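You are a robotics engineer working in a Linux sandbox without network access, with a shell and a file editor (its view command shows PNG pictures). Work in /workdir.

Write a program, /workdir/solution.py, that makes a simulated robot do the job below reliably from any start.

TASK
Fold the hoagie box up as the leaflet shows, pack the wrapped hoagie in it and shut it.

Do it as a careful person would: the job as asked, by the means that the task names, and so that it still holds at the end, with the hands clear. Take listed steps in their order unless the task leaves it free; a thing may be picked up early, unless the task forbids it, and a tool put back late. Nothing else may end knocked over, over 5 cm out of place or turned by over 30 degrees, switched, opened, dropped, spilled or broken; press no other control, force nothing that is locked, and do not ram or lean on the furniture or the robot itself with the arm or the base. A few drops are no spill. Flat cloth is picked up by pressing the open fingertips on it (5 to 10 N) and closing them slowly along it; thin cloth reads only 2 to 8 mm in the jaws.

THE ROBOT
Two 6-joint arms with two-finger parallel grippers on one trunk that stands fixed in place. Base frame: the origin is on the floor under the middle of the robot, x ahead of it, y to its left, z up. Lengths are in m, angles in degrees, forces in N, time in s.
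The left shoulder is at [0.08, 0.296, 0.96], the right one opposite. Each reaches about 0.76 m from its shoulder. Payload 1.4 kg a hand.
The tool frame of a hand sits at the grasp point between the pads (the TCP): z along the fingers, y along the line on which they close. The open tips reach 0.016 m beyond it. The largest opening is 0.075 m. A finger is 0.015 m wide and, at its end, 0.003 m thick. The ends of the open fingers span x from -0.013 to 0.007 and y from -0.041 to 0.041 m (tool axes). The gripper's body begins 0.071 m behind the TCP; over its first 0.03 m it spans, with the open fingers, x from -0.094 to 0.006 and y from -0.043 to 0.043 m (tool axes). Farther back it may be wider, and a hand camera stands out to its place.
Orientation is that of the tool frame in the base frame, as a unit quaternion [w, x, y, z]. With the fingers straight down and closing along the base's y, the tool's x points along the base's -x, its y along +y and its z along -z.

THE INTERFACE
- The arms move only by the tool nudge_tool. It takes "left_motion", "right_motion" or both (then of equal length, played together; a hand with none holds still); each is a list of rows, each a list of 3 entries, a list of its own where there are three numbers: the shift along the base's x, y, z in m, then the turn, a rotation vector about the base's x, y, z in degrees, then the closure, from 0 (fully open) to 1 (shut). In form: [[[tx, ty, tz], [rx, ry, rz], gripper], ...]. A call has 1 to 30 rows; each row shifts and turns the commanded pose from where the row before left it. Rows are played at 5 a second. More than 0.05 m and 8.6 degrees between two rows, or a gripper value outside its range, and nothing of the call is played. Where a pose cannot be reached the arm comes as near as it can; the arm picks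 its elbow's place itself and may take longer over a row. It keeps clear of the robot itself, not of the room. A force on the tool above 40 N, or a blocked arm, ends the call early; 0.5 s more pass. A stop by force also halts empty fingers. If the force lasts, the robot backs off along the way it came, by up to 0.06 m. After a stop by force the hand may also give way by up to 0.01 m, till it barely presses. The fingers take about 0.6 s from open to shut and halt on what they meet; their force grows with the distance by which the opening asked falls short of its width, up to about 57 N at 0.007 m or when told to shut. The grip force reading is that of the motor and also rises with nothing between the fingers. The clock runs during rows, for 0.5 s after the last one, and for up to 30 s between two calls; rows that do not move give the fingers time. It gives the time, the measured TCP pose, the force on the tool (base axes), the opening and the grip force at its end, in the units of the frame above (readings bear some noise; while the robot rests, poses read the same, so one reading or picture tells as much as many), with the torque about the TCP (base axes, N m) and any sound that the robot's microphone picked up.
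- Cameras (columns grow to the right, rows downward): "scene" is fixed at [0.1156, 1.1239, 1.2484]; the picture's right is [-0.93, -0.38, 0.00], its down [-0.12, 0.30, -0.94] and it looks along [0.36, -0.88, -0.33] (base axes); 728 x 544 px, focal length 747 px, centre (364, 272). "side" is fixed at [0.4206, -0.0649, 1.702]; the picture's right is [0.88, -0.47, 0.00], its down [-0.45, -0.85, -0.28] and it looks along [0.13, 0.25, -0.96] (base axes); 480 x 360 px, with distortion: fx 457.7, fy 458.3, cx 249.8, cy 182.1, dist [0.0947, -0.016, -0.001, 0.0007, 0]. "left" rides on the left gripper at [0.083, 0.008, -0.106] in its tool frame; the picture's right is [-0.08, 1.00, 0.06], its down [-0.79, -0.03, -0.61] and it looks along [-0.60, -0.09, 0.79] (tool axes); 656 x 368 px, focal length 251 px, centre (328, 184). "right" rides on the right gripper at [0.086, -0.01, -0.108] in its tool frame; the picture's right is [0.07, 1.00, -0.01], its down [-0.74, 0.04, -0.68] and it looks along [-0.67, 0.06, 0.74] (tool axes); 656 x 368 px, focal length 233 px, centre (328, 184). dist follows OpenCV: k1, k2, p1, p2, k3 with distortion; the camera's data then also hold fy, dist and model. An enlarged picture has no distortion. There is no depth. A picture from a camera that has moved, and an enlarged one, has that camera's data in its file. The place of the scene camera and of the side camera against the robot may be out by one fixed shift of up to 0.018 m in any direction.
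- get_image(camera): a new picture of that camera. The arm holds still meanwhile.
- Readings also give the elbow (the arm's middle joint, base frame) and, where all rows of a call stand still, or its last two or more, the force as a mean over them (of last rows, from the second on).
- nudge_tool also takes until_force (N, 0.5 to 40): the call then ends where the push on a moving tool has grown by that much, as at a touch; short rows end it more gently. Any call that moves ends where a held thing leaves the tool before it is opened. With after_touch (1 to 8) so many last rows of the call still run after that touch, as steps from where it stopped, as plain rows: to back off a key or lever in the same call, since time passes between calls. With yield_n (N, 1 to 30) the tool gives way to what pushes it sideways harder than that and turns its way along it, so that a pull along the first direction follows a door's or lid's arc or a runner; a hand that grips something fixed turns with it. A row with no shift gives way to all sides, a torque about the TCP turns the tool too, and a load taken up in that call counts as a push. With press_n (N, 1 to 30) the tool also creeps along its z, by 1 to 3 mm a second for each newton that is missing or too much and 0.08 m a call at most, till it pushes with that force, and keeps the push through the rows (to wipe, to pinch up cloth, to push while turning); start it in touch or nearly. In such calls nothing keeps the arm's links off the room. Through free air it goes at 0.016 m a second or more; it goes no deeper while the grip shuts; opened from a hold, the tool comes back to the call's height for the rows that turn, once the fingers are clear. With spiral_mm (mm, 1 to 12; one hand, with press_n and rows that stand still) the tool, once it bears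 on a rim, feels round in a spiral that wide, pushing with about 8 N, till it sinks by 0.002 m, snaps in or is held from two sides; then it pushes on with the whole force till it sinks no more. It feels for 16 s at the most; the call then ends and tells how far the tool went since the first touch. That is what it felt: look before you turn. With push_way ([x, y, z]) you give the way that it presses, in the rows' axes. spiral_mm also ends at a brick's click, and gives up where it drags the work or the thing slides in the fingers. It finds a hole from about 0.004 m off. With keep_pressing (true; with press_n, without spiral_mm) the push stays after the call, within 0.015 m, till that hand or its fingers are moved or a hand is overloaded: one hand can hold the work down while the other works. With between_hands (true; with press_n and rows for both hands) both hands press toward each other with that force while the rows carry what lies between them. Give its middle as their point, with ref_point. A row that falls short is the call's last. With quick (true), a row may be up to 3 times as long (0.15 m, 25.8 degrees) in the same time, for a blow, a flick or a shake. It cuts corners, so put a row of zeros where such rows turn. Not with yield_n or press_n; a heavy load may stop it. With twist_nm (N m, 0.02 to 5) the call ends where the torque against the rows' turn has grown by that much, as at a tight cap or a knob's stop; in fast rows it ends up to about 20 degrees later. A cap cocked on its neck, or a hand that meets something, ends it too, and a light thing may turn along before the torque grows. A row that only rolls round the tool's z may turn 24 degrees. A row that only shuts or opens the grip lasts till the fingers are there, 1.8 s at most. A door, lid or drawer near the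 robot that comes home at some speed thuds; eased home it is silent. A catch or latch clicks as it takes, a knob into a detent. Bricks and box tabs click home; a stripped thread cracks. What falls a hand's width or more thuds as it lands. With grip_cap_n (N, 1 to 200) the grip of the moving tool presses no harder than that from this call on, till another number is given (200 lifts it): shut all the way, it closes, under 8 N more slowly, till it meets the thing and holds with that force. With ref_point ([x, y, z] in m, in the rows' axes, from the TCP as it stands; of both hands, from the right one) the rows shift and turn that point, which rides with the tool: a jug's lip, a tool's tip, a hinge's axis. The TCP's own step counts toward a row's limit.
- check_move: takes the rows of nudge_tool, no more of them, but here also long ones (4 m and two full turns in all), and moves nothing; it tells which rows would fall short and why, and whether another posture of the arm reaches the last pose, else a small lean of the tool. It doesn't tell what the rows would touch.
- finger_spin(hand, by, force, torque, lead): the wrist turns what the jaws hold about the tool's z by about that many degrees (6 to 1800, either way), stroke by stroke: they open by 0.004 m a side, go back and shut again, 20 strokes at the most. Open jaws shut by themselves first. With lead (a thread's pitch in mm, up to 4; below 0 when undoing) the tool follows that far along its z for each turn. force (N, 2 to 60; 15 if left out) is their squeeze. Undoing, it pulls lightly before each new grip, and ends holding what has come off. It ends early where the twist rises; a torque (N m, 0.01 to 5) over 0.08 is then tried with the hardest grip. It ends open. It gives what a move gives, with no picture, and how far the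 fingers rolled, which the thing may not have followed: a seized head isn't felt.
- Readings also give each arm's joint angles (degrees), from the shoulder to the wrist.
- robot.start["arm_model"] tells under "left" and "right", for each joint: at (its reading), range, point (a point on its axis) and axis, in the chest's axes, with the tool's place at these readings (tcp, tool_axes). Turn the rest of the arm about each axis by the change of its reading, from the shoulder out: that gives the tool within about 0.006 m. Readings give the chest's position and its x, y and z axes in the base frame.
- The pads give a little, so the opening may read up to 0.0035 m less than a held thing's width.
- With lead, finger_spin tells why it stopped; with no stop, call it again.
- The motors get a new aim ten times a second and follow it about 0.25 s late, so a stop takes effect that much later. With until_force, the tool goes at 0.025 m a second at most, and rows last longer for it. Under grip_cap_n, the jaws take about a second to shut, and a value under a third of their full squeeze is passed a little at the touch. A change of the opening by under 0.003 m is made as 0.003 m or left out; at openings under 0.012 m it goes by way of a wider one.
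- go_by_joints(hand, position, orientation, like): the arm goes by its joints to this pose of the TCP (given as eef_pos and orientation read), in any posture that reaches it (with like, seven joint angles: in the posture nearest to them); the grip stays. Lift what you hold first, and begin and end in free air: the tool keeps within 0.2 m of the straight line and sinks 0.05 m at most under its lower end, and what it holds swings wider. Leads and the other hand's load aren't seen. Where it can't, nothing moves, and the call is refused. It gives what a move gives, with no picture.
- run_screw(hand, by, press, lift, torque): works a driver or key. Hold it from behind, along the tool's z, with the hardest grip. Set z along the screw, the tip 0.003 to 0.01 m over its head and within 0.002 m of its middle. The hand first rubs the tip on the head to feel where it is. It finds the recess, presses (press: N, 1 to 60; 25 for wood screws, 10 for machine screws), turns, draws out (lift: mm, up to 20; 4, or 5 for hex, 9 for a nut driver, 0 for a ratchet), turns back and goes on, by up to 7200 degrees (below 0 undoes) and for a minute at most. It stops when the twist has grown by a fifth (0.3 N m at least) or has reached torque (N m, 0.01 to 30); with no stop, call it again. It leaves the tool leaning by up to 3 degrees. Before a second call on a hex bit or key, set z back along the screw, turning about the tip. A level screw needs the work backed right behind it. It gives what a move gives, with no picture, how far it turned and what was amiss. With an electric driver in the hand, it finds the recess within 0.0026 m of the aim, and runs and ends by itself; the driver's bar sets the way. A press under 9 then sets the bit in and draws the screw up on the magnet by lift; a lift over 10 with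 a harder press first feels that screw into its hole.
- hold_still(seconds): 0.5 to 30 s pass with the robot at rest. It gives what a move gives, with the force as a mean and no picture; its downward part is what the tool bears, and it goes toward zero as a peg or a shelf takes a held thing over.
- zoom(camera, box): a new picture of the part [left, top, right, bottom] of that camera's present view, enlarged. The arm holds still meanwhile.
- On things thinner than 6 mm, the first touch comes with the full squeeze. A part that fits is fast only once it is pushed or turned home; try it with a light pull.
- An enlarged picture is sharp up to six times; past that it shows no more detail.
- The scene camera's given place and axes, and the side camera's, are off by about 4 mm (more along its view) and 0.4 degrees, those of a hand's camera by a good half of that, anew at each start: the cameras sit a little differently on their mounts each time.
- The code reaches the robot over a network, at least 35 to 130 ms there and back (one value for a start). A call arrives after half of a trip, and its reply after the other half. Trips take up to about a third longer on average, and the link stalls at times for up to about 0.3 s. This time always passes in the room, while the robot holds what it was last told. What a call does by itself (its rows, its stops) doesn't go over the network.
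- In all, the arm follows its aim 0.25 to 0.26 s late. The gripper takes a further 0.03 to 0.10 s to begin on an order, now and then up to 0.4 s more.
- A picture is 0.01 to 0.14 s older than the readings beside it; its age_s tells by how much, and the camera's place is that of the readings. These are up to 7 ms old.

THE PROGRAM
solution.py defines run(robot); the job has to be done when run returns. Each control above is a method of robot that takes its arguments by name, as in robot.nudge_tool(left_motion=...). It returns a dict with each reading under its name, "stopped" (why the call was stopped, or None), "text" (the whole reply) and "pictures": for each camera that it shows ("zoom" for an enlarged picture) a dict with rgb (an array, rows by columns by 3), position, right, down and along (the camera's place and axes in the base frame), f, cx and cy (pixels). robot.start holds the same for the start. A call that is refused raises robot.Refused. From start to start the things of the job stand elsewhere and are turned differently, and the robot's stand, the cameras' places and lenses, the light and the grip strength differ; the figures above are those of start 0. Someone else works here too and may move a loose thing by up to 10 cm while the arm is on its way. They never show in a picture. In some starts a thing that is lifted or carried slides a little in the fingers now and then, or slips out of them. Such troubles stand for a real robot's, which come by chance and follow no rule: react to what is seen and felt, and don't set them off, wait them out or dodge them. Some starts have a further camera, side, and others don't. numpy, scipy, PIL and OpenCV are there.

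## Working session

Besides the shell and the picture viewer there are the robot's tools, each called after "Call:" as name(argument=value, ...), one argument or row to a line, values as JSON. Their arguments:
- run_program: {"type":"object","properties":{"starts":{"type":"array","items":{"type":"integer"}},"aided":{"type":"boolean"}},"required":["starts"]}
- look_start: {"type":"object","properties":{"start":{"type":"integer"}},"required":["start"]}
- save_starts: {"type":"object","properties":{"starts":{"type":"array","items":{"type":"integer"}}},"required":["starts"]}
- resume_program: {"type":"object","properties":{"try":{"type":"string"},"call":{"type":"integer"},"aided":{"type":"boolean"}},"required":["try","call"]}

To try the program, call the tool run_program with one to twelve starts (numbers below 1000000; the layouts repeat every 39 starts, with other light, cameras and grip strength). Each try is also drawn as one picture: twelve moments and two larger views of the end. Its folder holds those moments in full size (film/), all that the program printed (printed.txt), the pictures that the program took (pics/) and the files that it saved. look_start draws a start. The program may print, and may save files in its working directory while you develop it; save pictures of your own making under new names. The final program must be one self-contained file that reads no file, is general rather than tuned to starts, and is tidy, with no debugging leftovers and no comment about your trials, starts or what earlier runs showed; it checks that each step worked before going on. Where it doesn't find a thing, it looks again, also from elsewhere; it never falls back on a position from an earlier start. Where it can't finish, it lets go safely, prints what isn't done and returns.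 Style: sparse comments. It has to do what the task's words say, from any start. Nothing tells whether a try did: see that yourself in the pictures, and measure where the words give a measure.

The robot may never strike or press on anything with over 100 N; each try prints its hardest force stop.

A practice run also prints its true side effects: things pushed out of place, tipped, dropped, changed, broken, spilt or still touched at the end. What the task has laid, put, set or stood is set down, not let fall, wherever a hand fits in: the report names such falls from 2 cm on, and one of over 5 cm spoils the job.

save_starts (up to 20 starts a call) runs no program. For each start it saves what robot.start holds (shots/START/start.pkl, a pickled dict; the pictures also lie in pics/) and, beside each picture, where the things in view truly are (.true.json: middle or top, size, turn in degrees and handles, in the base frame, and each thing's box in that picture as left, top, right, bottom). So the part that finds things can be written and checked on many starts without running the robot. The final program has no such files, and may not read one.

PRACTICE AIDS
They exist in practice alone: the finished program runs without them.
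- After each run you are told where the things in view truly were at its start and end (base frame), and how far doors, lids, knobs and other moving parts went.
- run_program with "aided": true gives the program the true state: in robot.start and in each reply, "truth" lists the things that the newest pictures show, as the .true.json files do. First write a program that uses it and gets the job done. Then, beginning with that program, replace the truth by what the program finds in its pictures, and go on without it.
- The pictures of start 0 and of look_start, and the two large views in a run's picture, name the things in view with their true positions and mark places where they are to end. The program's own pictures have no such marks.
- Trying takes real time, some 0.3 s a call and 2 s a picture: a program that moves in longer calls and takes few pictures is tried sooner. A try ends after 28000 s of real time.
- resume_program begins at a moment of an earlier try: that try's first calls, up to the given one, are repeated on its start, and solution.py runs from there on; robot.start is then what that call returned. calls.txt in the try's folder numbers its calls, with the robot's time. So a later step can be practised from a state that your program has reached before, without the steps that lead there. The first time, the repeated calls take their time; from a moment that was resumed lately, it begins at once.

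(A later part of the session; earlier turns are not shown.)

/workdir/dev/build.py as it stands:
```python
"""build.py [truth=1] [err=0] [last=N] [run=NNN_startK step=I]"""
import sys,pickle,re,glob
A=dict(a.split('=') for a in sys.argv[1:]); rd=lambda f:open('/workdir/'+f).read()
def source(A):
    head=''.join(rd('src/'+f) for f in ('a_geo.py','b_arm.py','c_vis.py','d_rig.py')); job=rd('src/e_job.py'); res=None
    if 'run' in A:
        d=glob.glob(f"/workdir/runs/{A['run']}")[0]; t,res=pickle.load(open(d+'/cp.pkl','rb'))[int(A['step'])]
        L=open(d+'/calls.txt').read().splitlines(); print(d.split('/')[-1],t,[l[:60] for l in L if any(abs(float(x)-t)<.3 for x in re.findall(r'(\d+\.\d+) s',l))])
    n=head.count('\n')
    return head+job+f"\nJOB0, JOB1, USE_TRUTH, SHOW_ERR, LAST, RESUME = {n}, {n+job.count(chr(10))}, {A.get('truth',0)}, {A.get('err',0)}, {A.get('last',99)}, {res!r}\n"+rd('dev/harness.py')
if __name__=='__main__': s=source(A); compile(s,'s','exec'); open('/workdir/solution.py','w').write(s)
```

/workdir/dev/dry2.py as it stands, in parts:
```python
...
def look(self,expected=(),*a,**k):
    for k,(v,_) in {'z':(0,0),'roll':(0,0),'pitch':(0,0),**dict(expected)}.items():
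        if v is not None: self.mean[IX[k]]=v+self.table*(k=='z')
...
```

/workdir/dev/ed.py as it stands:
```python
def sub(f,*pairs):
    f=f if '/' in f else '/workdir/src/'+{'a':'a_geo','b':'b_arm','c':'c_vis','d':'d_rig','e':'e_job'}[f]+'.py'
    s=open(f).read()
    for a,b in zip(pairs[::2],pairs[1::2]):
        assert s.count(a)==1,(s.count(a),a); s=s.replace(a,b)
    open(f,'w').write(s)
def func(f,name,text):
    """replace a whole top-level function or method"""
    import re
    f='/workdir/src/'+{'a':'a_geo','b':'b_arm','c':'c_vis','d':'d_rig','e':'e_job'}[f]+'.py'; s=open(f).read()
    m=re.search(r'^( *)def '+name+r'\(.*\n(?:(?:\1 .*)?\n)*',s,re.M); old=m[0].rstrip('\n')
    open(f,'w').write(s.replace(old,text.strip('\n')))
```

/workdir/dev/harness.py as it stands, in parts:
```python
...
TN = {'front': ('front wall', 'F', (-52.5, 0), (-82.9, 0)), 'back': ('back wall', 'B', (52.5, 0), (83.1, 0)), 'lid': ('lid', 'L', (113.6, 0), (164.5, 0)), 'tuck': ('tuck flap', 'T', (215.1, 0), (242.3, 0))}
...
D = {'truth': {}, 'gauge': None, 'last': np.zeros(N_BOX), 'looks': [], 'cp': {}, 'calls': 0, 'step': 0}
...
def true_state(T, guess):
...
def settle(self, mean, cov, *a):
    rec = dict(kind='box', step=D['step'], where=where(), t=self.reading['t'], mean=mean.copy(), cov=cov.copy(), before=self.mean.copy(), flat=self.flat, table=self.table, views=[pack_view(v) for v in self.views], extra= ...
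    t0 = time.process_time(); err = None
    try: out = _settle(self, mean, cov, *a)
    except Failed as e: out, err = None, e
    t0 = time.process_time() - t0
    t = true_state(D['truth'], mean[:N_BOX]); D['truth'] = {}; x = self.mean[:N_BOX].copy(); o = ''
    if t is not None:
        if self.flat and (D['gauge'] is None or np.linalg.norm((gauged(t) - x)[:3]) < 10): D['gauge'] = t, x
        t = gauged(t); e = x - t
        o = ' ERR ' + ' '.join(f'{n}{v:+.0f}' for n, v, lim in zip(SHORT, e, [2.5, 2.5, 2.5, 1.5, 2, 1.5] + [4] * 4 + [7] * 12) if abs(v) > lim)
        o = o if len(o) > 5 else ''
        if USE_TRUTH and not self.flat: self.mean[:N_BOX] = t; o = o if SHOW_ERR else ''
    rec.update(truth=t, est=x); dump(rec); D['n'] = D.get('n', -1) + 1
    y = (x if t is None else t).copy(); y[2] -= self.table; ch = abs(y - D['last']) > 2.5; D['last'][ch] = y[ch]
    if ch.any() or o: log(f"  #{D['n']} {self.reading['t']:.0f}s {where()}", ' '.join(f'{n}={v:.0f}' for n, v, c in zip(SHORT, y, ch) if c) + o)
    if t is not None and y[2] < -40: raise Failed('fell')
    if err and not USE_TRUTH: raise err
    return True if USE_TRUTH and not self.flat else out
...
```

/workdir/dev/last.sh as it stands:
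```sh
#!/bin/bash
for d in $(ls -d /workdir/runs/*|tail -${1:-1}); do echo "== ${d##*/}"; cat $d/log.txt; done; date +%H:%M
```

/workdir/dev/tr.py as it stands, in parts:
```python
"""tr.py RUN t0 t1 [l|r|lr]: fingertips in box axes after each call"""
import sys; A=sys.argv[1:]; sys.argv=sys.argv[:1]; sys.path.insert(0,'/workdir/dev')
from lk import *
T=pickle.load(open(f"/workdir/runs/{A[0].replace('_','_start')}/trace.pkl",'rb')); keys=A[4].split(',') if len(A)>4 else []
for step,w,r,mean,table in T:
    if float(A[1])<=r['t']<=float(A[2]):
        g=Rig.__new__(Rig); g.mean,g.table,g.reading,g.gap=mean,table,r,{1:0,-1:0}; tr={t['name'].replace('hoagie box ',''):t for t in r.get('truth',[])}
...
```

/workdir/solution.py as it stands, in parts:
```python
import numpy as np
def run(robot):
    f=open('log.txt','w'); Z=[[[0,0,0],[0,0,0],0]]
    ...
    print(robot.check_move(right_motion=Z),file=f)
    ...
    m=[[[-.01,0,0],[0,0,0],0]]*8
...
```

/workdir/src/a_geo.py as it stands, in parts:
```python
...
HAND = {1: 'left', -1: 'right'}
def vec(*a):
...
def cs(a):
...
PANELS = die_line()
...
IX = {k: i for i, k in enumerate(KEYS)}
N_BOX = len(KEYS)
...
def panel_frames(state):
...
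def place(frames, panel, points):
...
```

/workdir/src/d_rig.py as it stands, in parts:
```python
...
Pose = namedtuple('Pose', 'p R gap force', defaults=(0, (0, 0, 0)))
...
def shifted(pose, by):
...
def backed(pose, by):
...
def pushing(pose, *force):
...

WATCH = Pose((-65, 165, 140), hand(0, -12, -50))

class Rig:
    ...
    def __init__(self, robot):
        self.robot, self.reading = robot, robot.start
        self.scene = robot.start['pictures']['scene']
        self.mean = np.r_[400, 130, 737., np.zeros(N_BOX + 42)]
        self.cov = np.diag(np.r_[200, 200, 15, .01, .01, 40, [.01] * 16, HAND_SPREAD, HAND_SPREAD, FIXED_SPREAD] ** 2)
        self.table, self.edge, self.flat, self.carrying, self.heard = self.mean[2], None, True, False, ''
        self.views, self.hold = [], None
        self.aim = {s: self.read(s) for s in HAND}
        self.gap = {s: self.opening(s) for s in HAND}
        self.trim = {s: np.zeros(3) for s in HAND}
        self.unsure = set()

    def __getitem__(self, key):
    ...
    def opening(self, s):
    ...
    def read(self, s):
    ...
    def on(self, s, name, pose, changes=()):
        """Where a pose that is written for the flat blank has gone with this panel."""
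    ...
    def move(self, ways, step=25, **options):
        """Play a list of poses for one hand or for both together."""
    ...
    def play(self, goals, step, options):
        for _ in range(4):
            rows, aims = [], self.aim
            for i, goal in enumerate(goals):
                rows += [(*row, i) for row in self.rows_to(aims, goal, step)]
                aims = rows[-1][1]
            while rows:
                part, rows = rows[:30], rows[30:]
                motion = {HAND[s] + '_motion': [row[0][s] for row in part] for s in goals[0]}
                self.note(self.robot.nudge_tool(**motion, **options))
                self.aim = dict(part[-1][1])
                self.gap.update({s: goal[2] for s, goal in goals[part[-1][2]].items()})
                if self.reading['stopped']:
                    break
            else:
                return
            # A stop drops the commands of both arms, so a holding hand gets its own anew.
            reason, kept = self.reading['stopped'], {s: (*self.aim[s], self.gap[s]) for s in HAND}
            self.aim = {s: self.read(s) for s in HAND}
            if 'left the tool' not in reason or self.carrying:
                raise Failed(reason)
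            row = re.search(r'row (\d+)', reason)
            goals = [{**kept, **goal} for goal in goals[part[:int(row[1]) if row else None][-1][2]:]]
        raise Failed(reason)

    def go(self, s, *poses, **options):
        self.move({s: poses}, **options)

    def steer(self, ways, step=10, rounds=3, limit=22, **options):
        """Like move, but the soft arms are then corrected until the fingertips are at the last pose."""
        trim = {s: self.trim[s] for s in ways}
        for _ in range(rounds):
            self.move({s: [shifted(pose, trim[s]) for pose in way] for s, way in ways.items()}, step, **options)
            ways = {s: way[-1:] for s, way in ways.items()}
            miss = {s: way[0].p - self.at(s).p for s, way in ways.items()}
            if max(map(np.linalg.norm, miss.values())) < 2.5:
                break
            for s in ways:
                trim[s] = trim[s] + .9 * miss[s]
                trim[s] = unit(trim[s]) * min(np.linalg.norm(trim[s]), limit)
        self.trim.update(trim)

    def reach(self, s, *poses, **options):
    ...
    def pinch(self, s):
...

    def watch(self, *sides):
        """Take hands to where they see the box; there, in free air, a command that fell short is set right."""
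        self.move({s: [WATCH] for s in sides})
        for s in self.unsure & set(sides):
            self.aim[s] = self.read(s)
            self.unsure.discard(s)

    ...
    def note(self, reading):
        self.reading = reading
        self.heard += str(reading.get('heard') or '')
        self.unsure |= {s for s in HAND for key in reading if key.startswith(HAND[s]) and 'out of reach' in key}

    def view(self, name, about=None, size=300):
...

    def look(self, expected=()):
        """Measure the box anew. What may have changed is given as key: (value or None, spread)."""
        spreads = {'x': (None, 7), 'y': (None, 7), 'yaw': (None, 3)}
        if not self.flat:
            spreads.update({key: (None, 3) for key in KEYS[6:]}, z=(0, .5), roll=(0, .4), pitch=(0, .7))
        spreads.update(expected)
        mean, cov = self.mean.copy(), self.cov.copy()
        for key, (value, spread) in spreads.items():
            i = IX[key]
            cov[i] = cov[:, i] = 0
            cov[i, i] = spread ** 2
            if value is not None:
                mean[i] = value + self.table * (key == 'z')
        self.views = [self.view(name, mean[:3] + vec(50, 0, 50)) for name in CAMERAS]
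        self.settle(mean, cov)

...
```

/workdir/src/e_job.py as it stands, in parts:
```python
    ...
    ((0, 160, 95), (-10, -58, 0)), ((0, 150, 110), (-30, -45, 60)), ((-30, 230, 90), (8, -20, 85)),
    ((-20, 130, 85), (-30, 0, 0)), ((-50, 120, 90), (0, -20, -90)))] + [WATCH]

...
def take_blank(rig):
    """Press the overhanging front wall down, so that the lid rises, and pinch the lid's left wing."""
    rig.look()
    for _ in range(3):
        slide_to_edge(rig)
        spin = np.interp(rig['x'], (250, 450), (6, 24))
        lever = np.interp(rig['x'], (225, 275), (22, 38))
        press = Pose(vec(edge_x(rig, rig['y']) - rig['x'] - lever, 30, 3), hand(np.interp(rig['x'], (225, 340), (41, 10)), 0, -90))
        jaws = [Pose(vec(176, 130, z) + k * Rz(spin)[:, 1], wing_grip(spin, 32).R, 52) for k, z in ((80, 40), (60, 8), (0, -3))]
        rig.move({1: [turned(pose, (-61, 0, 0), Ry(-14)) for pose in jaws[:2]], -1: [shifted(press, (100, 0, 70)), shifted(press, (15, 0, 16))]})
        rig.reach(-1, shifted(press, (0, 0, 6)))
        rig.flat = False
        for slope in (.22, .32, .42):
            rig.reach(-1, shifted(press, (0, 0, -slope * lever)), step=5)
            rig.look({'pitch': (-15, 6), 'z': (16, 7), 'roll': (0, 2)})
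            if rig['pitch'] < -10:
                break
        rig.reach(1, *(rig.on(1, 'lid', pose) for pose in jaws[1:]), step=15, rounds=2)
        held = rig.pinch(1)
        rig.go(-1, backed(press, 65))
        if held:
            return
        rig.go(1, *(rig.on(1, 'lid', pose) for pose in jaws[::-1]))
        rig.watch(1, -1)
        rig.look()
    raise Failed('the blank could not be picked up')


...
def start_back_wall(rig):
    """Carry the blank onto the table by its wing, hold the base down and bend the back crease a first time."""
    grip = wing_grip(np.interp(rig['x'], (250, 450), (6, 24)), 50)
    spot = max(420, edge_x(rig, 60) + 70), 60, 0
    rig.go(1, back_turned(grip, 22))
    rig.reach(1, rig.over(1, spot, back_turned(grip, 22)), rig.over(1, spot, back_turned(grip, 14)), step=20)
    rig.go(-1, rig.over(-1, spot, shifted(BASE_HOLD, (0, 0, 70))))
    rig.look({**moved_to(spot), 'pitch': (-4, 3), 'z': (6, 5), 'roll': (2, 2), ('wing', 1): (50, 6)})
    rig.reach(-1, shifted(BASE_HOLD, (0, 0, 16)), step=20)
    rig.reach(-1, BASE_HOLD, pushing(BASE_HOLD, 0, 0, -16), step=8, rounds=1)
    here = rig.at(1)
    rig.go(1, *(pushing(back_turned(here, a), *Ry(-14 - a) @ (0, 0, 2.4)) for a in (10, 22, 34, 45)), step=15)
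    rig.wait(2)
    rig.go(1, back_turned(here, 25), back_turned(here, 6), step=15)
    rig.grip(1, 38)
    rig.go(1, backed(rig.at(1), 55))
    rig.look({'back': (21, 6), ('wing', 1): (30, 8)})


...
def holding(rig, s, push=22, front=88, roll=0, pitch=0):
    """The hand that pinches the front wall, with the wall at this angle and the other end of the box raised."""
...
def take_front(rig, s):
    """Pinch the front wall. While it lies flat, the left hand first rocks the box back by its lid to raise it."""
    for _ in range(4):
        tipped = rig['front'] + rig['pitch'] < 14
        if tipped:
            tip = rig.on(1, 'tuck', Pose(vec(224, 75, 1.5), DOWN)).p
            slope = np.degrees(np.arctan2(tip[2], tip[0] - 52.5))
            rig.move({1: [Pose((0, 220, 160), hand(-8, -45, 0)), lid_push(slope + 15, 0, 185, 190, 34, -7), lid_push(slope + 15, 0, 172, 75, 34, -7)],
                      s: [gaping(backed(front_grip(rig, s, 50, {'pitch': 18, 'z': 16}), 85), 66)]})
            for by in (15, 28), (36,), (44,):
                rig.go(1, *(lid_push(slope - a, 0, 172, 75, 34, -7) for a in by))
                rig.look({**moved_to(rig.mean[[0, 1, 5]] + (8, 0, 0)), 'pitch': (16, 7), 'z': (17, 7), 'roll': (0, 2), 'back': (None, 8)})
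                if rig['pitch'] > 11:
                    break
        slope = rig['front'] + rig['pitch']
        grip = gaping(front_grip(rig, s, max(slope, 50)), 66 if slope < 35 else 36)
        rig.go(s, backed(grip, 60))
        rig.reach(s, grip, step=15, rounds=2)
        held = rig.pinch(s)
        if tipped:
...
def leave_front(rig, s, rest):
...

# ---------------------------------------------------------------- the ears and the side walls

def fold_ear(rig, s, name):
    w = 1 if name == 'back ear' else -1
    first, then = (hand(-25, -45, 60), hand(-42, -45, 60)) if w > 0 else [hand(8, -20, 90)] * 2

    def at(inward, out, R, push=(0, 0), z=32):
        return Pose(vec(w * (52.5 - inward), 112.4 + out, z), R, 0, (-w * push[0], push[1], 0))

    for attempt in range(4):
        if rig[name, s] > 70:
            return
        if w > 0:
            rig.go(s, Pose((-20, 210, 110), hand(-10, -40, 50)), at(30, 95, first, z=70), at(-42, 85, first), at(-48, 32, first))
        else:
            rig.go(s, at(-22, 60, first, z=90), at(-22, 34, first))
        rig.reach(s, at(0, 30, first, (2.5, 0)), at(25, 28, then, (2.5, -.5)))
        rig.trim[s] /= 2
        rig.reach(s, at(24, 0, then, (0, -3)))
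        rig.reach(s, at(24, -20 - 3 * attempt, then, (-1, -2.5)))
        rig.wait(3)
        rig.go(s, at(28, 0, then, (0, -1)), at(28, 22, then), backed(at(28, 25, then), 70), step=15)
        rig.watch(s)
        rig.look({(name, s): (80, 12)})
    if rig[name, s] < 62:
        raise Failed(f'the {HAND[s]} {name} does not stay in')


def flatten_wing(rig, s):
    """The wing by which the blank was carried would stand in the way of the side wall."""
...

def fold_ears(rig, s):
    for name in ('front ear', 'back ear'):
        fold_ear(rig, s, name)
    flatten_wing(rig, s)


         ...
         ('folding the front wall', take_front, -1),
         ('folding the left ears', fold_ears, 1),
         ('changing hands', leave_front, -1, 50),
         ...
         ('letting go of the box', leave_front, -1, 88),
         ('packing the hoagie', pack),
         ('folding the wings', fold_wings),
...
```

```bash
cd /workdir && python3 - <<'E'
import sys; sys.path.insert(0,'dev'); from ed import *
sub('d',"WATCH = Pose((-65, 165, 140), hand(0, -12, -50))","WATCH = Pose((-25, 200, 130), hand(-10, -25, 5))",
"        self.unsure = set()\n","        self.fell_short = False\n",
"""                if self.reading['stopped']:
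                    break
""","""                if self.reading['stopped']:
                    break
                self.mend([before] + [row[1] for row in part])
""","""                self.aim = dict(part[-1][1])
""","""                before, self.aim = self.aim, dict(part[-1][1])
""","""        self.unsure |= {s for s in HAND for key in reading if key.startswith(HAND[s]) and 'out of reach' in key}
""","","""    def go(self, s, *poses""",'''    def mend(self, aims):
        """Where a row fell short, the command is no longer known: set it to the last aim that was in reach."""
        for s, (key, text) in product(HAND, self.reading.items()):
            if key.startswith(HAND[s]) and 'out of reach' in key:
                short = [int(n) for n in re.findall(r'\\d+', text.split('(')[0])]
                tip, R = self.aim[s] = aims[min(short) - 1 if max(short) == len(aims) - 1 else -1][s]
                try:
                    self.note(self.robot.go_by_joints(
                        hand=HAND[s], position=((tip - 16 * R[:, 2]) / 1000).tolist(),
                        orientation=np.roll(Rotation.from_matrix(R).as_quat(), 1).tolist()))
                except self.robot.Refused:
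                    self.aim[s] = self.read(s)
                self.fell_short = True

    def go(self, s, *poses''',
"""        trim = {s: self.trim[s] for s in ways}
""","""        trim, self.fell_short = {s: self.trim[s] for s in ways}, False
""","if max(map(np.linalg.norm, miss.values())) < 2.5:","if self.fell_short or max(map(np.linalg.norm, miss.values())) < 2.5:")
func('d','watch','''
    def watch(self, *sides):
        self.move({s: [WATCH] for s in sides})
''')
sub('e',"((-50, 120, 90), (0, -20, -90)))] + [WATCH]","((-50, 120, 90), (0, -20, -90)), ((-65, 165, 140), (0, -12, -50)))]",
"rig.reach(-1, shifted(press, (0, 0, 6)))","rig.reach(-1, shifted(press, (10, 0, 6)), rounds=2)",
"[shifted(press, (100, 0, 70)), shifted(press, (15, 0, 16))]","[shifted(press, (100, 0, 70)), shifted(press, (25, 0, 18))]",
"rig.reach(-1, shifted(press, (0, 0, -slope * lever)), step=5)","rig.reach(-1, pushing(shifted(press, (0, 0, -slope * lever)), 0, 0, -60 / lever), step=5)",
"""        rig.reach(1, *(rig.on(1, 'lid', pose) for pose in jaws[1:]), step=15, rounds=2)
        held = rig.pinch(1)
        rig.go(-1, backed(press, 65))
        if held:
            return
        rig.go(1, *(rig.on(1, 'lid', pose) for pose in jaws[::-1]))
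        rig.watch(1, -1)
        rig.look()
""","""        if rig['pitch'] < -9:
            rig.reach(1, *(rig.on(1, 'lid', pose) for pose in jaws[1:]), step=15, rounds=2)
            if not rig.pinch(1):
                rig.go(1, *(rig.on(1, 'lid', pose) for pose in jaws[::-1]))
        rig.go(-1, shifted(press, (20, 0, 15)), shifted(press, (100, 0, 70)))
        if rig.opening(1) < 5:
            return
        rig.look()
""")
func('e','fold_ears','''
def fold_back_ear(rig, s):
    """The holding hand leans over to the lid meanwhile: if the back wall tipped forward, the ear would jam."""
    flatten_wing(rig, s)
    front = 117
    for _ in range(4):
        rig.go(-s, holding(rig, -s, front=front), step=10)
        rig.look({'front': (front - 3, 5), 'back': (None, 5)})
        if rig['back'] < 88:
            break
        front = min(front + rig['back'] - 85, front + 6, 130)
    fold_ear(rig, s, 'back ear')
    rig.go(-s, holding(rig, -s), step=10)
    rig.look({'front': (88, 4), 'back': (90, 4)})
''')
s=open('src/e_job.py').read(); a=s.index("         ('folding the left ears'"); b=s.index("         ('packing the hoagie'")
open('src/e_job.py','w').write(s[:a]+"""         ('folding the left back ear', fold_back_ear, 1),
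         ('changing hands', change_hands, 1, 68),
         ('folding the right back ear', fold_back_ear, -1),
         ('folding the right front ear', fold_ear, -1, 'front ear'),
         ('changing hands', change_hands, -1, 68),
         ('folding the left front ear', fold_ear, 1, 'front ear'),
         ('folding the left side wall', fold_side_wall, 1),
         ('changing hands', change_hands, 1, 88),
         ('folding the right side wall', fold_side_wall, -1),
         ('letting go of the box', leave_front, 1, 88),
"""+s[b:])
sub('e',"""

# ---------------------------------------------------------------- the ears""","""

def change_hands(rig, s, rest):
    leave_front(rig, -s, rest)
    take_front(rig, s)


# ---------------------------------------------------------------- the ears""")
sub('dev/harness.py',"    t = true_state(D['truth'], mean[:N_BOX]); D['truth'] = {}; x = self.mean[:N_BOX].copy(); o = ''",
"""    x = self.mean[:N_BOX].copy(); o = ''; guess = x.copy(); wide = [k for k in TN if cov[IX[k], IX[k]] > 10]
    for k in wide:
        if D['truth'] and TN[k][0] not in D['truth']: self.view('scene', place(panel_frames(x), [list(PANELS).index(k)], np.array([(*TN[k][2], 1.5)]))[0], 50)
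    unknown = [k for k in TN if TN[k][0] not in D['truth']]; rec['unknown'] = [IX[k] for k in unknown]
    for k in unknown: guess[IX[k]] = mean[IX[k]]
    t = true_state(D['truth'], guess); D['truth'] = {}""","        o = o if len(o) > 5 else ''","        o = (o if len(o) > 5 else '') + ''.join(f' {TN[k][1]}?' for k in unknown if k in wide)")
E
python3 dev/dry2.py 10 2>&1 | grep -v -e /lw; python3 dev/build.py truth=1 err=1
```

```text
10 time 445
6 flatten_wing:393 [L bend -12 @10]
6 flatten_wing:394 [L bend -18 @10]
6 fold_back_ear:488 [R bend -9 @10] [R body/B 2 @10] [R body/Lid 0 @10] [R body/T 0 @10] [R cam/Lid 1 @10]
6 fold_back_ear:494 [R body/Lid 0 @10] [R body/T 0 @10]
8 fold_back_ear:488 [L bend -8 @10] [L body/B 0 @10] [L body/Lid 0 @10] [L body/T 0 @10]
8 fold_back_ear:494 [L body/Lid 0 @10] [L body/T 0 @10]
```

Call:
run_program(
  starts=[10,29],
  aided=true,
)

```text
start 10: the program ran to its end; ended at 310 s after 256 calls; force stops 0; side effects: hoagie box front is still touched; hoagie box flap is still touched; picture: runs/074_start10/film.png
truly, at the start (base frame, m): hoagie box middle [0.439, 0.093, 0.732], turned -92.0 degrees; wrapped hoagie middle [0.616, -0.139, 0.753], turned -10.0 degrees; hoagie box inside top [0.443, 0.093, 0.733], turned -92.0 degrees; hoagie box right front ear middle [0.353, -0.04, 0.732], turned to -0.0 degrees (shut 90.0, open 0.0); hoagie box right inner wall middle [0.432, -0.12, 0.732], turned to 0.0 degrees (shut 90.0, open 0.0); hoagie box right wall top middle [0.433, -0.087, 0.732], turned to 0.0 degrees (shut 90.0, open 0.0); hoagie box right outer wall middle [0.435, -0.053, 0.732], turned to 0.0 degrees (shut 90.0, open 0.0); hoagie box left front ear middle [0.362, 0.231, 0.732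], turned to -0.0 degrees (shut 90.0, open 0.0); hoagie box front wall middle [0.357, 0.096, 0.732], turned to -0.0 degrees (shut 90.0, open 0.0); hoagie box left outer wall middle [0.444, 0.24, 0.732], turned to -0.0 degrees (shut 90.0, open 0.0); hoagie box right back ear middle [0.516, -0.045, 0.732], turned to 0.0 degrees (shut 90.0, open 0.0); hoagie box left wall top middle [0.445, 0.273, 0.732], turned to 0.0 degrees (shut 90.0, open 0.0); hoagie box left inner wall middle [0.446, 0.307, 0.732], turned to 0.0 degrees (shut 90.0, open 0.0); hoagie box left back ear middle [0.525, 0.226, 0.732], turned to 0.0 degrees (shut 90.0, open 0.0); hoagie box back wall middle [0.522, 0.09, 0.732], turned to -0.0 degrees (shut 90.0, open 0.0); hoagie box right lid wing middle [0.6, -0.039, 0.732], turned to 0.0 degrees (shut 90.0, open 0.0)
truly, at the end (base frame, m): hoagie box middle [0.403, 0.004, 0.732], turned -90.0 degrees; wrapped hoagie middle [0.62, -0.192, 0.753], turned 9.0 degrees; hoagie box inside top [0.407, 0.004, 0.734], turned -90.0 degrees; hoagie box front wall middle [0.365, 0.005, 0.758], turned to 119.2 degrees (shut 90.0, open 0.0); hoagie box right front ear middle [0.364, -0.131, 0.757], turned to 0.7 degrees (shut 90.0, open 0.0); hoagie box back wall middle [0.463, 0.004, 0.762], turned to 74.8 degrees (shut 90.0, open 0.0); hoagie box right outer wall middle [0.402, -0.142, 0.732], turned to 0.4 degrees (shut 90.0, open 0.0); hoagie box right back ear middle [0.473, -0.129, 0.758], turned to -28.8 degrees (shut 90.0, open 0.0); hoagie box left front ear middle [0.366, 0.14, 0.757], turned to 0.1 degrees (shut 90.0, open 0.0); hoagie box lid middle [0.5, 0.003, 0.834], turned to -19.8 degrees (shut 90.0, open 0.0); hoagie box left inner wall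 middle [0.405, 0.218, 0.733], turned to -0.0 degrees (shut 90.0, open 0.0); hoagie box left wall top middle [0.405, 0.185, 0.733], turned to 0.1 degrees (shut 90.0, open 0.0); hoagie box left lid wing middle [0.502, 0.13, 0.833], turned to -3.2 degrees (shut 90.0, open 0.0); hoagie box right lid wing middle [0.499, -0.123, 0.834], turned to 0.0 degrees (shut 90.0, open 0.0); hoagie box left back ear middle [0.457, 0.138, 0.762], turned to 17.1 degrees (shut 90.0, open 0.0); hoagie box left outer wall middle [0.404, 0.151, 0.732], turned to 0.5 degrees (shut 90.0, open 0.0)
truly, parts that move: hoagie box right front ear turns from 90 (shut) to 0 (open) degrees: -0 at the start, -0 to 0.8 on the way, 0.7 at the end; hoagie box right inner wall turns from 90 (shut) to 0 (open) degrees: 0 at the start, 0 to 0 on the way, -0 at the end; hoagie box right wall top turns from 90 (shut) to 0 (open) degrees: 0 at the start, 0 to 0.1 on the way, 0.1 at the end; hoagie box right outer wall turns from 90 (shut) to 0 (open) degrees: 0 at the start, 0 to 1.4 on the way, 0.4 at the end; hoagie box left front ear turns from 90 (shut) to 0 (open) degrees: -0 at the start, -0 to 0.1 on the way, 0.1 at the end; hoagie box front wall turns from 90 (shut) to 0 (open) degrees: -0 at the start, -7.8 to 119.5 on the way, 119.2 at the end; hoagie box left outer wall turns from 90 (shut) to 0 (open) degrees: -0 at the start, -0.2 to 1.3 on the way, 0.5 at the end; hoagie box right back ear turns from 90 (shut) to 0 (open) degrees: 0 at the start, -75.8 to 0 on the way, -28.8 at the end

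start 29: the program ran to its end; ended at 360 s after 326 calls; force stops 0; side effects: hoagie box front is still touched; hoagie box flap is still touched; picture: runs/074_start29/film.png
truly, at the start (base frame, m): hoagie box middle [0.304, 0.204, 0.745], turned -89.0 degrees; wrapped hoagie middle [0.553, -0.054, 0.766], turned 15.0 degrees; hoagie box inside top [0.308, 0.204, 0.746], turned -89.0 degrees; hoagie box left back ear middle [0.382, 0.341, 0.745], turned to 0.0 degrees (shut 90.0, open 0.0); hoagie box left outer wall middle [0.3, 0.35, 0.745], turned to -0.0 degrees (shut 90.0, open 0.0); hoagie box left wall top middle [0.299, 0.384, 0.745], turned to 0.0 degrees (shut 90.0, open 0.0); hoagie box back wall middle [0.387, 0.205, 0.745], turned to -0.0 degrees (shut 90.0, open 0.0); hoagie box left lid wing middle [0.465, 0.334, 0.745], turned to 0.0 degrees (shut 90.0, open 0.0); hoagie box left inner wall middle [0.299, 0.417, 0.745], turned to 0.0 degrees (shut 90.0, open 0.0); hoagie box left front ear middle [0.219, 0.337, 0.745], turned to -0.0 degrees (shut 90.0, open 0.0); hoagie box lid middle [0.468, 0.207, 0.745], turned to -0.0 degrees (shut 90.0, open 0.0); hoagie box front wall middle [0.221, 0.202, 0.745], turned to -0.0 degrees (shut 90.0, open 0.0); hoagie box tuck flap middle [0.546, 0.209, 0.745], turned to -0.0 degrees (shut 90.0, open 0.0); hoagie box right back ear middle [0.388, 0.07, 0.745], turned to 0.0 degrees (shut 90.0, open 0.0); hoagie box right outer wall middle [0.307, 0.057, 0.745], turned to 0.0 degrees (shut 90.0, open 0.0); hoagie box right lid wing middle [0.471, 0.08, 0.745], turned to 0.0 degrees (shut 90.0, open 0.0)
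truly, at the end (base frame, m): hoagie box middle [0.407, 0.013, 0.745], turned -90.0 degrees; wrapped hoagie middle [0.618, -0.185, 0.766], turned 9.0 degrees; hoagie box inside top [0.411, 0.013, 0.746], turned -90.0 degrees; hoagie box front wall middle [0.369, 0.013, 0.772], turned to 118.7 degrees (shut 90.0, open 0.0); hoagie box left front ear middle [0.368, 0.148, 0.77], turned to 0.1 degrees (shut 90.0, open 0.0); hoagie box left back ear middle [0.447, 0.132, 0.779], turned to 73.3 degrees (shut 90.0, open 0.0); hoagie box back wall middle [0.469, 0.013, 0.774], turned to 72.7 degrees (shut 90.0, open 0.0); hoagie box left outer wall middle [0.407, 0.159, 0.745], turned to 0.3 degrees (shut 90.0, open 0.0); hoagie box right front ear middle [0.369, -0.123, 0.77], turned to 0.9 degrees (shut 90.0, open 0.0); hoagie box left wall top middle [0.407, 0.193, 0.745], turned to 0.1 degrees (shut 90.0, open 0.0); hoagie box right inner wall middle [0.408, -0.201, 0.746], turned to -0.0 degrees (shut 90.0, open 0.0); hoagie box right wall top middle [0.408, -0.167, 0.745], turned to 0.1 degrees (shut 90.0, open 0.0); hoagie box lid middle [0.507, 0.013, 0.845], turned to -17.0 degrees (shut 90.0, open 0.0); hoagie box right outer wall middle [0.408, -0.134, 0.745], turned to 0.4 degrees (shut 90.0, open 0.0); hoagie box right back ear middle [0.463, -0.121, 0.775], turned to 16.0 degrees (shut 90.0, open 0.0); hoagie box right lid wing middle [0.507, -0.114, 0.845], turned to 0.0 degrees (shut 90.0, open 0.0)
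truly, parts that move: hoagie box left back ear turns from 90 (shut) to 0 (open) degrees: 0 at the start, -76.4 to 129.2 on the way, 73.3 at the end; hoagie box left outer wall turns from 90 (shut) to 0 (open) degrees: -0 at the start, -0 to 1 on the way, 0.3 at the end; hoagie box left wall top turns from 90 (shut) to 0 (open) degrees: 0 at the start, 0 to 0.1 on the way, 0.1 at the end; hoagie box back wall turns from 90 (shut) to 0 (open) degrees: -0 at the start, -4 to 160.5 on the way, 72.7 at the end; hoagie box left lid wing turns from 90 (shut) to 0 (open) degrees: 0 at the start, -13 to 51.3 on the way, -3.2 at the end; hoagie box left inner wall turns from 90 (shut) to 0 (open) degrees: 0 at the start, 0 to 0 on the way, -0 at the end; hoagie box left front ear turns from 90 (shut) to 0 (open) degrees: -0 at the start, -0 to 0.1 on the way, 0.1 at the end; hoagie box lid turns from 90 (shut) to 0 (open) degrees: -0 at the start, -31.3 to 6 on the way, -17 at the end
```

```bash
cd /workdir && dev/last.sh 2
```

```text
== 074_start10
[0] finding the box
  #0 6s survey:39 x=438 y=95
[1] moving the hoagie aside
  #9 hoagie [613 -139 -10] err [-2 -2 -0 -0]
  #10 hoagie [612 -136 -11] err [-4 1 -0 -1]
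  #11 hoagie [618 -190 9] err [-1 0 -0 0]
[2] picking up the blank
  #14 67s drag:161 x=358 y=66 yaw=5
  #16 77s drag:161 x=348 y=61
  #19 97s take_blank:201 x=342 z=15 pit=-14 F=-3
[3] bending the back wall
  #20 109s start_back_wall:242 x=418 z=4 pit=-2 yaw=0 F=1 B=4 L=5 lw=49
  #21 124s start_back_wall:251 z=-0 B=18 L=-1 lw=27
[4] folding the back wall
  #22 137s fold_back_wall:265 x=415 pit=0 B=64
  #23 164s fold_back_wall:275 B=96 L=-13 lbe=-42 rbe=-43
[5] folding the front wall
  #24 175s take_front:306 x=427 y=68 z=10 pit=8 yaw=-3 B=82 lbe=-34 ERR z+3
  #25 177s take_front:306 x=435 z=29 pit=22 ERR z-4
  #26 188s take_front:327 x=440 z=-0 pit=-0 F=89 B=91 rbe=-29 ERR rbe-14
  #27 196s take_front:336 x=400 y=7 yaw=0
[6] folding the left back ear
  #28 215s flatten_wing:402 lw=-3
  #29 218s fold_back_ear:489 F=119 B=74 L=-19
  #30 241s fold_ear:378 lbe=19 ERR lbe+57
  #31 264s fold_ear:378  ERR lbe+59
  #32 287s fold_ear:378  ERR lbe+58
  #33 309s fold_ear:378  ERR lbe+59
FAILED [6] the left back ear does not stay in 309s
== 074_start29
[0] finding the box
  #0 8s survey:39 x=299 y=201
[1] moving the hoagie aside
  #9 hoagie [548 -64 14] err [1 -7 -0 -1]
  #10 hoagie [550 -57 13] err [3 0 -0 -1]
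  #11 hoagie [613 -189 9] err [2 -0 -0 0]
[2] picking up the blank
  #14 66s drag:161 x=232 y=80
  #16 76s drag:161 x=222 y=64
    SHORT take_blank:197 right 2 (row 2: the arm would meet the robot's body; short by 0.007 m and 0.0 degrees)
    SHORT take_blank:200 right 5 (row 5: the arm would meet the robot's body; short by 0.004 m and 0.0 degrees)
  #17 83s take_blank:201 x=220 pit=-8 ERR z+7
    SHORT take_blank:200 right 1 (row 1: the arm would meet the robot's body; short by 0.004 m and 0.0 degrees)
  #18 84s take_blank:201  ERR z+7
    SHORT take_blank:200 right 1 (row 1: the arm would meet the robot's body; short by 0.005 m and 0.0 degrees)
  #19 86s take_blank:201  ERR z+7
  #20 88s take_blank:211 pit=-0
    SHORT take_blank:197 right 2 (row 2: the arm would meet the robot's body; short by 0.003 m and 0.0 degrees)
    SHORT take_blank:200 right 5 (row 5: the arm would meet the robot's body; short by 0.004 m and 0.0 degrees)
  #21 93s take_blank:201 pit=-10 ERR z+7
    SHORT take_blank:200 right 1 (row 1: the arm would meet the robot's body; short by 0.005 m and 0.0 degrees)
  #22 94s take_blank:201  ERR z+7
    SHORT take_blank:200 right 1 (row 1: the arm would meet the robot's body; short by 0.004 m and 0.0 degrees)
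  #23 95s take_blank:201  ERR z+7
[3] bending the back wall
  #24 108s start_back_wall:242 x=412 z=6 pit=-2 B=4 L=5 lw=49
  #25 122s start_back_wall:251 z=0 B=20 L=-1 lw=28 ERR T-6
[4] folding the back wall
  #26 135s fold_back_wall:265 B=67
  #27 161s fold_back_wall:275 B=96 L=-13 lbe=-43 rbe=-43
[5] folding the front wall
  #28 171s take_front:306 x=423 y=68 z=11 pit=9 yaw=-5 B=82 lbe=-37 ERR z+3
  #29 172s take_front:306 x=435 y=72 z=28 pit=21 lbe=-34 ERR z-3
  #30 182s take_front:327 x=441 z=-0 pit=-0 F=89 B=92 rbe=-34 ERR rbe-9
  #31 189s take_front:336 x=399 y=9 yaw=1
[6] folding the left back ear
  #32 207s flatten_wing:402 lw=-3
  #33 210s fold_back_ear:489 F=119 B=74 L=-20
  #34 230s fold_ear:378 lbe=18 ERR lbe+53
  #35 252s fold_ear:378 lbe=73
  #36 255s fold_back_ear:495 F=90 B=79 L=-16
[7] changing hands
  #37 263s leave_front:347 x=402 F=69
  #38 270s take_front:327 F=91
[8] folding the right back ear
  #40 275s fold_back_ear:489 F=120 B=73 L=-19
  #41 297s fold_ear:378 rbe=18 ERR rbe+63
  #42 317s fold_ear:378  ERR rbe+67
  #43 339s fold_ear:378  ERR rbe+66
  #44 360s fold_ear:378  ERR rbe+66
FAILED [8] the right back ear does not stay in 360s
11:07
```

```bash
cd /workdir && python3 dev/tr.py 074_10 215 241 lr B,lbe; python3 dev/tr.py 074_29 231 252 l B,lbe; grep -A8 -h "^  a" runs/05[456]*/log.txt | cut -c1-170 | head -24; grep -n "def O" -A2 dev/*.py | head -4
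```

```text
218 488 [-30 202 131] g0 [-34 44 31] g3 B=74
223 368 [105 146 38] g0 [-34 44 31] g3 B=74 lbe=-33
225 371 [14 139 28] g0 [-34 44 31] g3 B=75 lbe=19
226 371 [25 139 32] g0 [-34 44 31] g3 B=75 lbe=19
227 371 [29 139 33] g0 [-34 44 31] g3 B=75 lbe=19
229 373 [32 106 39] g0 [-34 44 31] g3 B=75 lbe=19
230 373 [31 111 33] g0 [-34 44 31] g3 B=75 lbe=19
230 373 [28 113 32] g0 [-34 44 31] g3 B=75 lbe=19
231 374 [32 98 34] g0 [-34 44 31] g3 B=75 lbe=19
232 374 [31 92 34] g0 [-34 44 31] g3 B=75 lbe=19
233 374 [28 92 31] g0 [-34 44 31] g3 B=75 lbe=19
239 376 [-8 186 68] g0 [-34 44 31] g3 B=75 lbe=19
235 368 [101 144 31] g0 B=75 lbe=18
237 371 [20 137 26] g0 B=75 lbe=64
238 371 [17 139 28] g0 B=75 lbe=60
239 371 [33 139 35] g0 B=75 lbe=57
240 373 [34 109 39] g0 B=75 lbe=103
241 373 [29 109 33] g0 B=75 lbe=102
242 373 [29 113 32] g0 B=75 lbe=99
243 374 [32 94 33] g0 B=75 lbe=125
244 374 [30 90 33] g0 B=75 lbe=129
250 376 [-5 186 67] g0 B=75 lbe=73
252 377 [-24 199 128] g0 B=75 lbe=73
  a t222.9 R[27 -140 32] d[-3 1 -3] f[-0 0 0] | F=87.9 B=89.3 lfe=89.5 rfe=1.1 lbe=89.5 rbe=54.1 lo=89.6 lt=79.7 li=99.5 | box[0 0 1] y-95 t0
  b t226.0 R[28 -114 32] d[1 0 -1] f[-1 0 0] | rbe=99.4 | box[0 0 1] y-95 t0
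  c t227.9 R[29 -93 32] d[5 2 2] f[-1 -1 1] | rbe=136.8 | box[0 0 1] y-95 t0
rbe t234.0 | rbe=77.8 | box[0 0 1] y-95 t0
  a t241.5 R[-27 -142 29] d[4 3 -1] f[3 -0 -2] | rfe=53.2 | box[0 0 1] y-95 t0
  b t245.0 R[-27 -110 34] d[-1 5 -2] f[-2 -1 1] | rfe=112.6 | box[0 0 1] y-95 t0
  c t246.9 R[-30 -92 30] d[-3 5 -1] f[-1 -2 0] | rfe=141.4 | box[0 0 1] y-95 t0
rfe t253.0 | rfe=81.0 | box[0 0 1] y-95 t0
lifted t256.6 | F=89.7 Lid=-10.9 lw=-3.1 | box[-17 -9 18] y-97 t8
pinch t259.5 R[-22 -215 48] d[2 -3 -6] f[1 -1 0] | ro=-6.3 rt=12.7 ri=21.5 | box[-17 -9 17] y-98 t8
0.0021
down t263.2 R[-14 -214 55] d[-6 8 6] f[1 5 -3] | F=90.4 B=88.1 rfe=83.3 rbe=79.1 ro=27.1 rt=1.0 ri=3.6 | box[-16 -17 3] y-95 t1
68 t267.9 R[-25 -149 99] d[8 13 11] f[5 -0 -7] | F=91.3 rfe=88.4 rbe=87.0 ro=68.8 ri=5.8 | box[-13 -5 5] y-101 t5
dev/orient.py:5:def O(a,b,c): return Ry(a)@Rx(b)@Rz(c)@DOWN
dev/orient.py-6-def margins(side,p,R,g,T,other=None,xs=(400,440),y=80,skip=(),near=22,yaw=0):
dev/orient.py-7-    m={}; H=M.hand(p,R,g); P=np.vstack([H['f+'][::7],H['f-'][::7],H['body'][::9],H['cam'][::5]]); far=np.linalg.norm(P-p,axis=1)>np.hypot(near,37.5*(1-g))
--
```

```bash
cd /workdir && python3 - <<'E'
import sys; sys.path.insert(0,'dev'); from ed import *
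sub('e',"(225, 340), (41, 10)","(225, 340), (47, 10)",
"    front = 117\n","    front = 106\n","""        rig.look({'front': (front - 3, 5), 'back': (None, 5)})
        if rig['back'] < 88:
            break
        front = min(front + rig['back'] - 85, front + 6, 130)""","""        rig.look({'front': (front + 2, 4), 'back': (None, 5)})
        if rig['back'] < 89:
            break
        front += np.clip((rig['back'] - 86) / 2, 2, 5)""",
"vec(w * (52.5 - inward), 112.4 + out, z)","vec(w * (52.5 + 30 * cs(rig[name[:-4]])[0] - inward), 112.4 + out, z)",
"at(0, 30, first, (2.5, 0)), at(25, 28, then, (2.5, -.5)))","at(0, 28, first, (1.8, 0)), at(19, 20, then, (1.3, -1.2)))",
"rig.look({'pitch': (-15, 6), 'z': (16, 7), 'roll': (0, 2)})","rig.look({'pitch': (-13, 6), 'roll': (0, 1)}, resting=press.p[0] + lever)",
"'pitch': (-4, 3), 'z': (6, 5), 'roll': (2, 2), ('wing', 1): (50, 6)})","'pitch': (-2, 3), 'roll': (1, 2), ('wing', 1): (50, 6)}, resting=-113)",
"'pitch': (16, 7), 'z': (17, 7), 'roll': (0, 2), 'back': (None, 8)})","'pitch': (1.5 * by[-1] - 33, 7), 'back': (82, 6)}, resting=54)",
"for by in (15, 28), (36,), (44,):","for by in (15, 33), (39,), (45,):")
sub('d',"def look(self, expected=()):","def look(self, expected=(), resting=0):",
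'''What may have changed is given as key: (value or None, spread)."""''','''What may have changed is given as key: (value or None, spread).
        A tilted box touches the table at u = resting."""''',"z=(0, .5), roll","z=(0, 99), roll",
"        self.views = [self.view(name, mean","""        if not self.flat:
            height = np.zeros(len(mean))
            height[[IX['z'], IX['pitch']]] = 1, -resting / 58
            gain = cov @ height / (height @ cov @ height + .4)
            mean, cov = mean + gain * (self.table - height @ mean), cov - np.outer(gain, height @ cov)
        self.views = [self.view(name, mean""")
E
python3 dev/build.py truth=1 err=1 run=074_start10 step=6
```

```text
074_start10 195.6 ['174 195.6 s nudge_tool', '175 195.7 s get_image']
```

```bash
cd /workdir && python3 - <<'E'
import sys; sys.path.insert(0,'dev'); from ed import *
sub('d',"""        if not self.flat:
            height =""","""        if not self.flat and 'z' not in expected:
            height =""")
E
python3 dev/build.py truth=1 err=1 run=074_start10 step=6
```

```text
074_start10 195.6 ['174 195.6 s nudge_tool', '175 195.7 s get_image']
```

Call:
resume_program(
  try="074_start10",
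  call=174,
  aided=true,
)

```text
start 10: the program ran to its end; ended at 461 s after 210 calls; force stops 0; side effects: hoagie box front is still touched; picture: runs/075_start10/film.png
truly, at the start (base frame, m): hoagie box middle [0.439, 0.093, 0.732], turned -92.0 degrees; wrapped hoagie middle [0.616, -0.139, 0.753], turned -10.0 degrees; hoagie box inside top [0.443, 0.093, 0.733], turned -92.0 degrees; hoagie box right front ear middle [0.353, -0.04, 0.732], turned to -0.0 degrees (shut 90.0, open 0.0); hoagie box right inner wall middle [0.432, -0.12, 0.732], turned to 0.0 degrees (shut 90.0, open 0.0); hoagie box right wall top middle [0.433, -0.087, 0.732], turned to 0.0 degrees (shut 90.0, open 0.0); hoagie box right outer wall middle [0.435, -0.053, 0.732], turned to 0.0 degrees (shut 90.0, open 0.0); hoagie box left front ear middle [0.362, 0.231, 0.732], turned to -0.0 degrees (shut 90.0, open 0.0); hoagie box front wall middle [0.357, 0.096, 0.732], turned to -0.0 degrees (shut 90.0, open 0.0); hoagie box left outer wall middle [0.444, 0.24, 0.732], turned to -0.0 degrees (shut 90.0, open 0.0); hoagie box right back ear middle [0.516, -0.045, 0.732], turned to 0.0 degrees (shut 90.0, open 0.0); hoagie box left wall top middle [0.445, 0.273, 0.732], turned to 0.0 degrees (shut 90.0, open 0.0); hoagie box left inner wall middle [0.446, 0.307, 0.732], turned to 0.0 degrees (shut 90.0, open 0.0); hoagie box left back ear middle [0.525, 0.226, 0.732], turned to 0.0 degrees (shut 90.0, open 0.0); hoagie box back wall middle [0.522, 0.09, 0.732], turned to -0.0 degrees (shut 90.0, open 0.0); hoagie box right lid wing middle [0.6, -0.039, 0.732], turned to 0.0 degrees (shut 90.0, open 0.0)
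truly, at the end (base frame, m): hoagie box middle [0.4, -0.012, 0.732], turned -84.0 degrees; wrapped hoagie middle [0.62, -0.192, 0.753], turned 9.0 degrees; hoagie box inside top [0.404, -0.012, 0.733], turned -84.0 degrees; hoagie box front wall middle [0.347, -0.018, 0.762], turned to 87.5 degrees (shut 90.0, open 0.0); hoagie box right front ear middle [0.381, -0.131, 0.762], turned to 81.1 degrees (shut 90.0, open 0.0); hoagie box right back ear middle [0.448, -0.126, 0.764], turned to 75.8 degrees (shut 90.0, open 0.0); hoagie box right outer wall middle [0.415, -0.158, 0.732], turned to 0.8 degrees (shut 90.0, open 0.0); hoagie box back wall middle [0.458, -0.006, 0.762], turned to 79.2 degrees (shut 90.0, open 0.0); hoagie box left wall top middle [0.382, 0.166, 0.737], turned to 51.5 degrees (shut 90.0, open 0.0); hoagie box right wall top middle [0.419, -0.191, 0.733], turned to 0.0 degrees (shut 90.0, open 0.0); hoagie box lid middle [0.484, -0.003, 0.838], turned to -13.2 degrees (shut 90.0, open 0.0); hoagie box left inner wall middle [0.385, 0.138, 0.737], turned to 130.7 degrees (shut 90.0, open 0.0); hoagie box right lid wing middle [0.497, -0.13, 0.838], turned to 0.0 degrees (shut 90.0, open 0.0); hoagie box left front ear middle [0.357, 0.102, 0.762], turned to 76.1 degrees (shut 90.0, open 0.0); hoagie box left outer wall middle [0.385, 0.134, 0.733], turned to 1.8 degrees (shut 90.0, open 0.0); hoagie box right inner wall middle [0.422, -0.225, 0.733], turned to -0.0 degrees (shut 90.0, open 0.0)
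truly, parts that move: hoagie box right front ear turns from 90 (shut) to 0 (open) degrees: -0 at the start, -0 to 145.8 on the way, 81.1 at the end; hoagie box right inner wall turns from 90 (shut) to 0 (open) degrees: 0 at the start, 0 to 0 on the way, -0 at the end; hoagie box right wall top turns from 90 (shut) to 0 (open) degrees: 0 at the start, 0 to 0.1 on the way, 0 at the end; hoagie box right outer wall turns from 90 (shut) to 0 (open) degrees: 0 at the start, 0 to 7.5 on the way, 0.8 at the end; hoagie box left front ear turns from 90 (shut) to 0 (open) degrees: -0 at the start, -0 to 140.3 on the way, 76.1 at the end; hoagie box front wall turns from 90 (shut) to 0 (open) degrees: -0 at the start, -7.8 to 107.1 on the way, 87.5 at the end; hoagie box left outer wall turns from 90 (shut) to 0 (open) degrees: -0 at the start, -6.9 to 90.5 on the way, 1.8 at the end; hoagie box right back ear turns from 90 (shut) to 0 (open) degrees: 0 at the start, -75.8 to 135.2 on the way, 75.8 at the end
```

```bash
cd /workdir && dev/last.sh
```

```text
== 075_start10
[6] folding the left back ear
  #0 214s flatten_wing:402 x=402 y=6 F=88 B=92 L=-14 lbe=-34 lw=-3 rbe=-29
  #1 216s fold_back_ear:489 F=107 B=86
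  #2 236s fold_ear:378 B=79 lbe=72
  #3 238s fold_back_ear:495 F=90
[7] changing hands
  #4 247s leave_front:347 F=63 F?
  #5 256s take_front:327 F=91
[8] folding the right back ear
  #7 261s fold_back_ear:489 F=106
  #8 282s fold_ear:378 B=74 rbe=76
  #9 285s fold_back_ear:495 F=88
[9] folding the right front ear
  #10 306s fold_ear:378 rfe=81
[10] changing hands
  #11 315s leave_front:347 F=63
  #12 324s take_front:327 y=9 F=91
[11] folding the left front ear
  #14 347s fold_ear:378 lfe=81
[12] folding the left side wall
  #15 350s start_side_wall:429 z=17 roll=5 pit=8 F=83 ro=5 ERR L+4
  #16 367s start_side_wall:442 y=12 z=-0 roll=-0 pit=0 F=88 lo=39 li=4 ro=1 ERR y-4 L+4
  #17 395s roll_side_wall:470 B=79 lfe=85 lbe=78 lo=51 lt=35 li=73 ERR y-3 lfe-10
  #18 422s roll_side_wall:470 B=84 lo=15 lt=58 li=125 ERR y-4 lfe-9 lo+20 li-52
  #19 424s start_side_wall:429 x=407 z=18 roll=4 pit=10 F=81 lfe=81 ro=4 ERR L+5
  #20 435s start_side_wall:445 x=402 y=0 z=-0 roll=-0 pit=0 F=88 B=82 lfe=77 lo=0 ro=1
  #21 438s start_side_wall:429 x=406 z=22 roll=8 pit=8 F=82 lo=10 ro=8 ERR lbe-7
  #22 448s start_side_wall:445 x=401 y=-4 z=-0 roll=-0 pit=0 yaw=3 F=88 lo=1 lt=53 li=129 ro=1 ERR lbe-7
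  #23 451s start_side_wall:429 x=404 z=21 roll=7 pit=8 F=82 lo=10 ro=7 ERR lbe-7
  #24 460s start_side_wall:445 x=399 y=-10 z=-0 roll=0 pit=-0 yaw=6 F=88 lo=2 ro=1 ERR lbe-8
FAILED [12] the left side wall did not click home 460s
11:28
```

```bash
cd /workdir && python3 dev/tr.py 075_10 216 237 l B,L,lbe;python3 dev/tr.py 075_10 262 283 r B,L,rbe; python3 dev/tr.py 075_10 368 384 l B,F,lo,lt,li,lbe,lfe
```

```text
216 488 [-30 202 130] g0 B=86 L=-14
221 368 [107 146 38] g0 B=86 L=-14 lbe=-33
223 371 [33 133 32] g0 B=87 L=-15 lbe=56
225 373 [27 109 36] g0 B=86 L=-15 lbe=102
225 373 [29 110 33] g0 B=86 L=-15 lbe=103
226 373 [31 112 33] g0 B=86 L=-15 lbe=99
227 374 [36 95 34] g0 B=81 L=-14 lbe=126
228 374 [33 93 33] g0 B=79 L=-14 lbe=127
234 376 [-6 187 70] g0 B=79 L=-14 lbe=72
236 377 [-27 202 130] g0 B=79 L=-14 lbe=72
266 368 [107 146 34] g0 B=80 L=-14 rbe=-29
268 371 [41 132 32] g0 B=86 L=-14 rbe=53
270 373 [31 107 33] g0 B=85 L=-14 rbe=111
270 373 [32 110 34] g0 B=85 L=-14 rbe=109
271 373 [34 112 34] g0 B=85 L=-14 rbe=104
272 374 [37 97 33] g0 B=76 L=-14 rbe=127
273 374 [37 91 34] g0 B=74 L=-14 rbe=135
274 374 [35 91 34] g0 B=74 L=-14 rbe=133
280 376 [-3 186 67] g0 B=74 L=-14 rbe=76
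282 377 [-26 199 127] g0 B=74 L=-14 rbe=76
370 452 [-17 219 39] g0 F=88 B=74 lfe=83 lbe=72 lo=39 lt=-0 li=4
373 453 [-17 119 110] g0 F=88 B=74 lfe=89 lbe=87 lo=82 lt=5 li=10
376 454 [-17 106 32] g32 F=88 B=75 lfe=89 lbe=89 lo=89 lt=58 li=95
378 458 [-17 109 31] g12 F=88 B=75 lfe=90 lbe=90 lo=90 lt=56 li=116
380 461 [-17 110 29] g12 F=88 B=76 lfe=90 lbe=90 lo=90 lt=56 li=117
381 461 [-17 110 28] g12 F=88 B=76 lfe=90 lbe=90 lo=90 lt=56 li=117
382 458 [-16 110 30] g10 F=88 B=77 lfe=90 lbe=90 lo=90 lt=54 li=122
```

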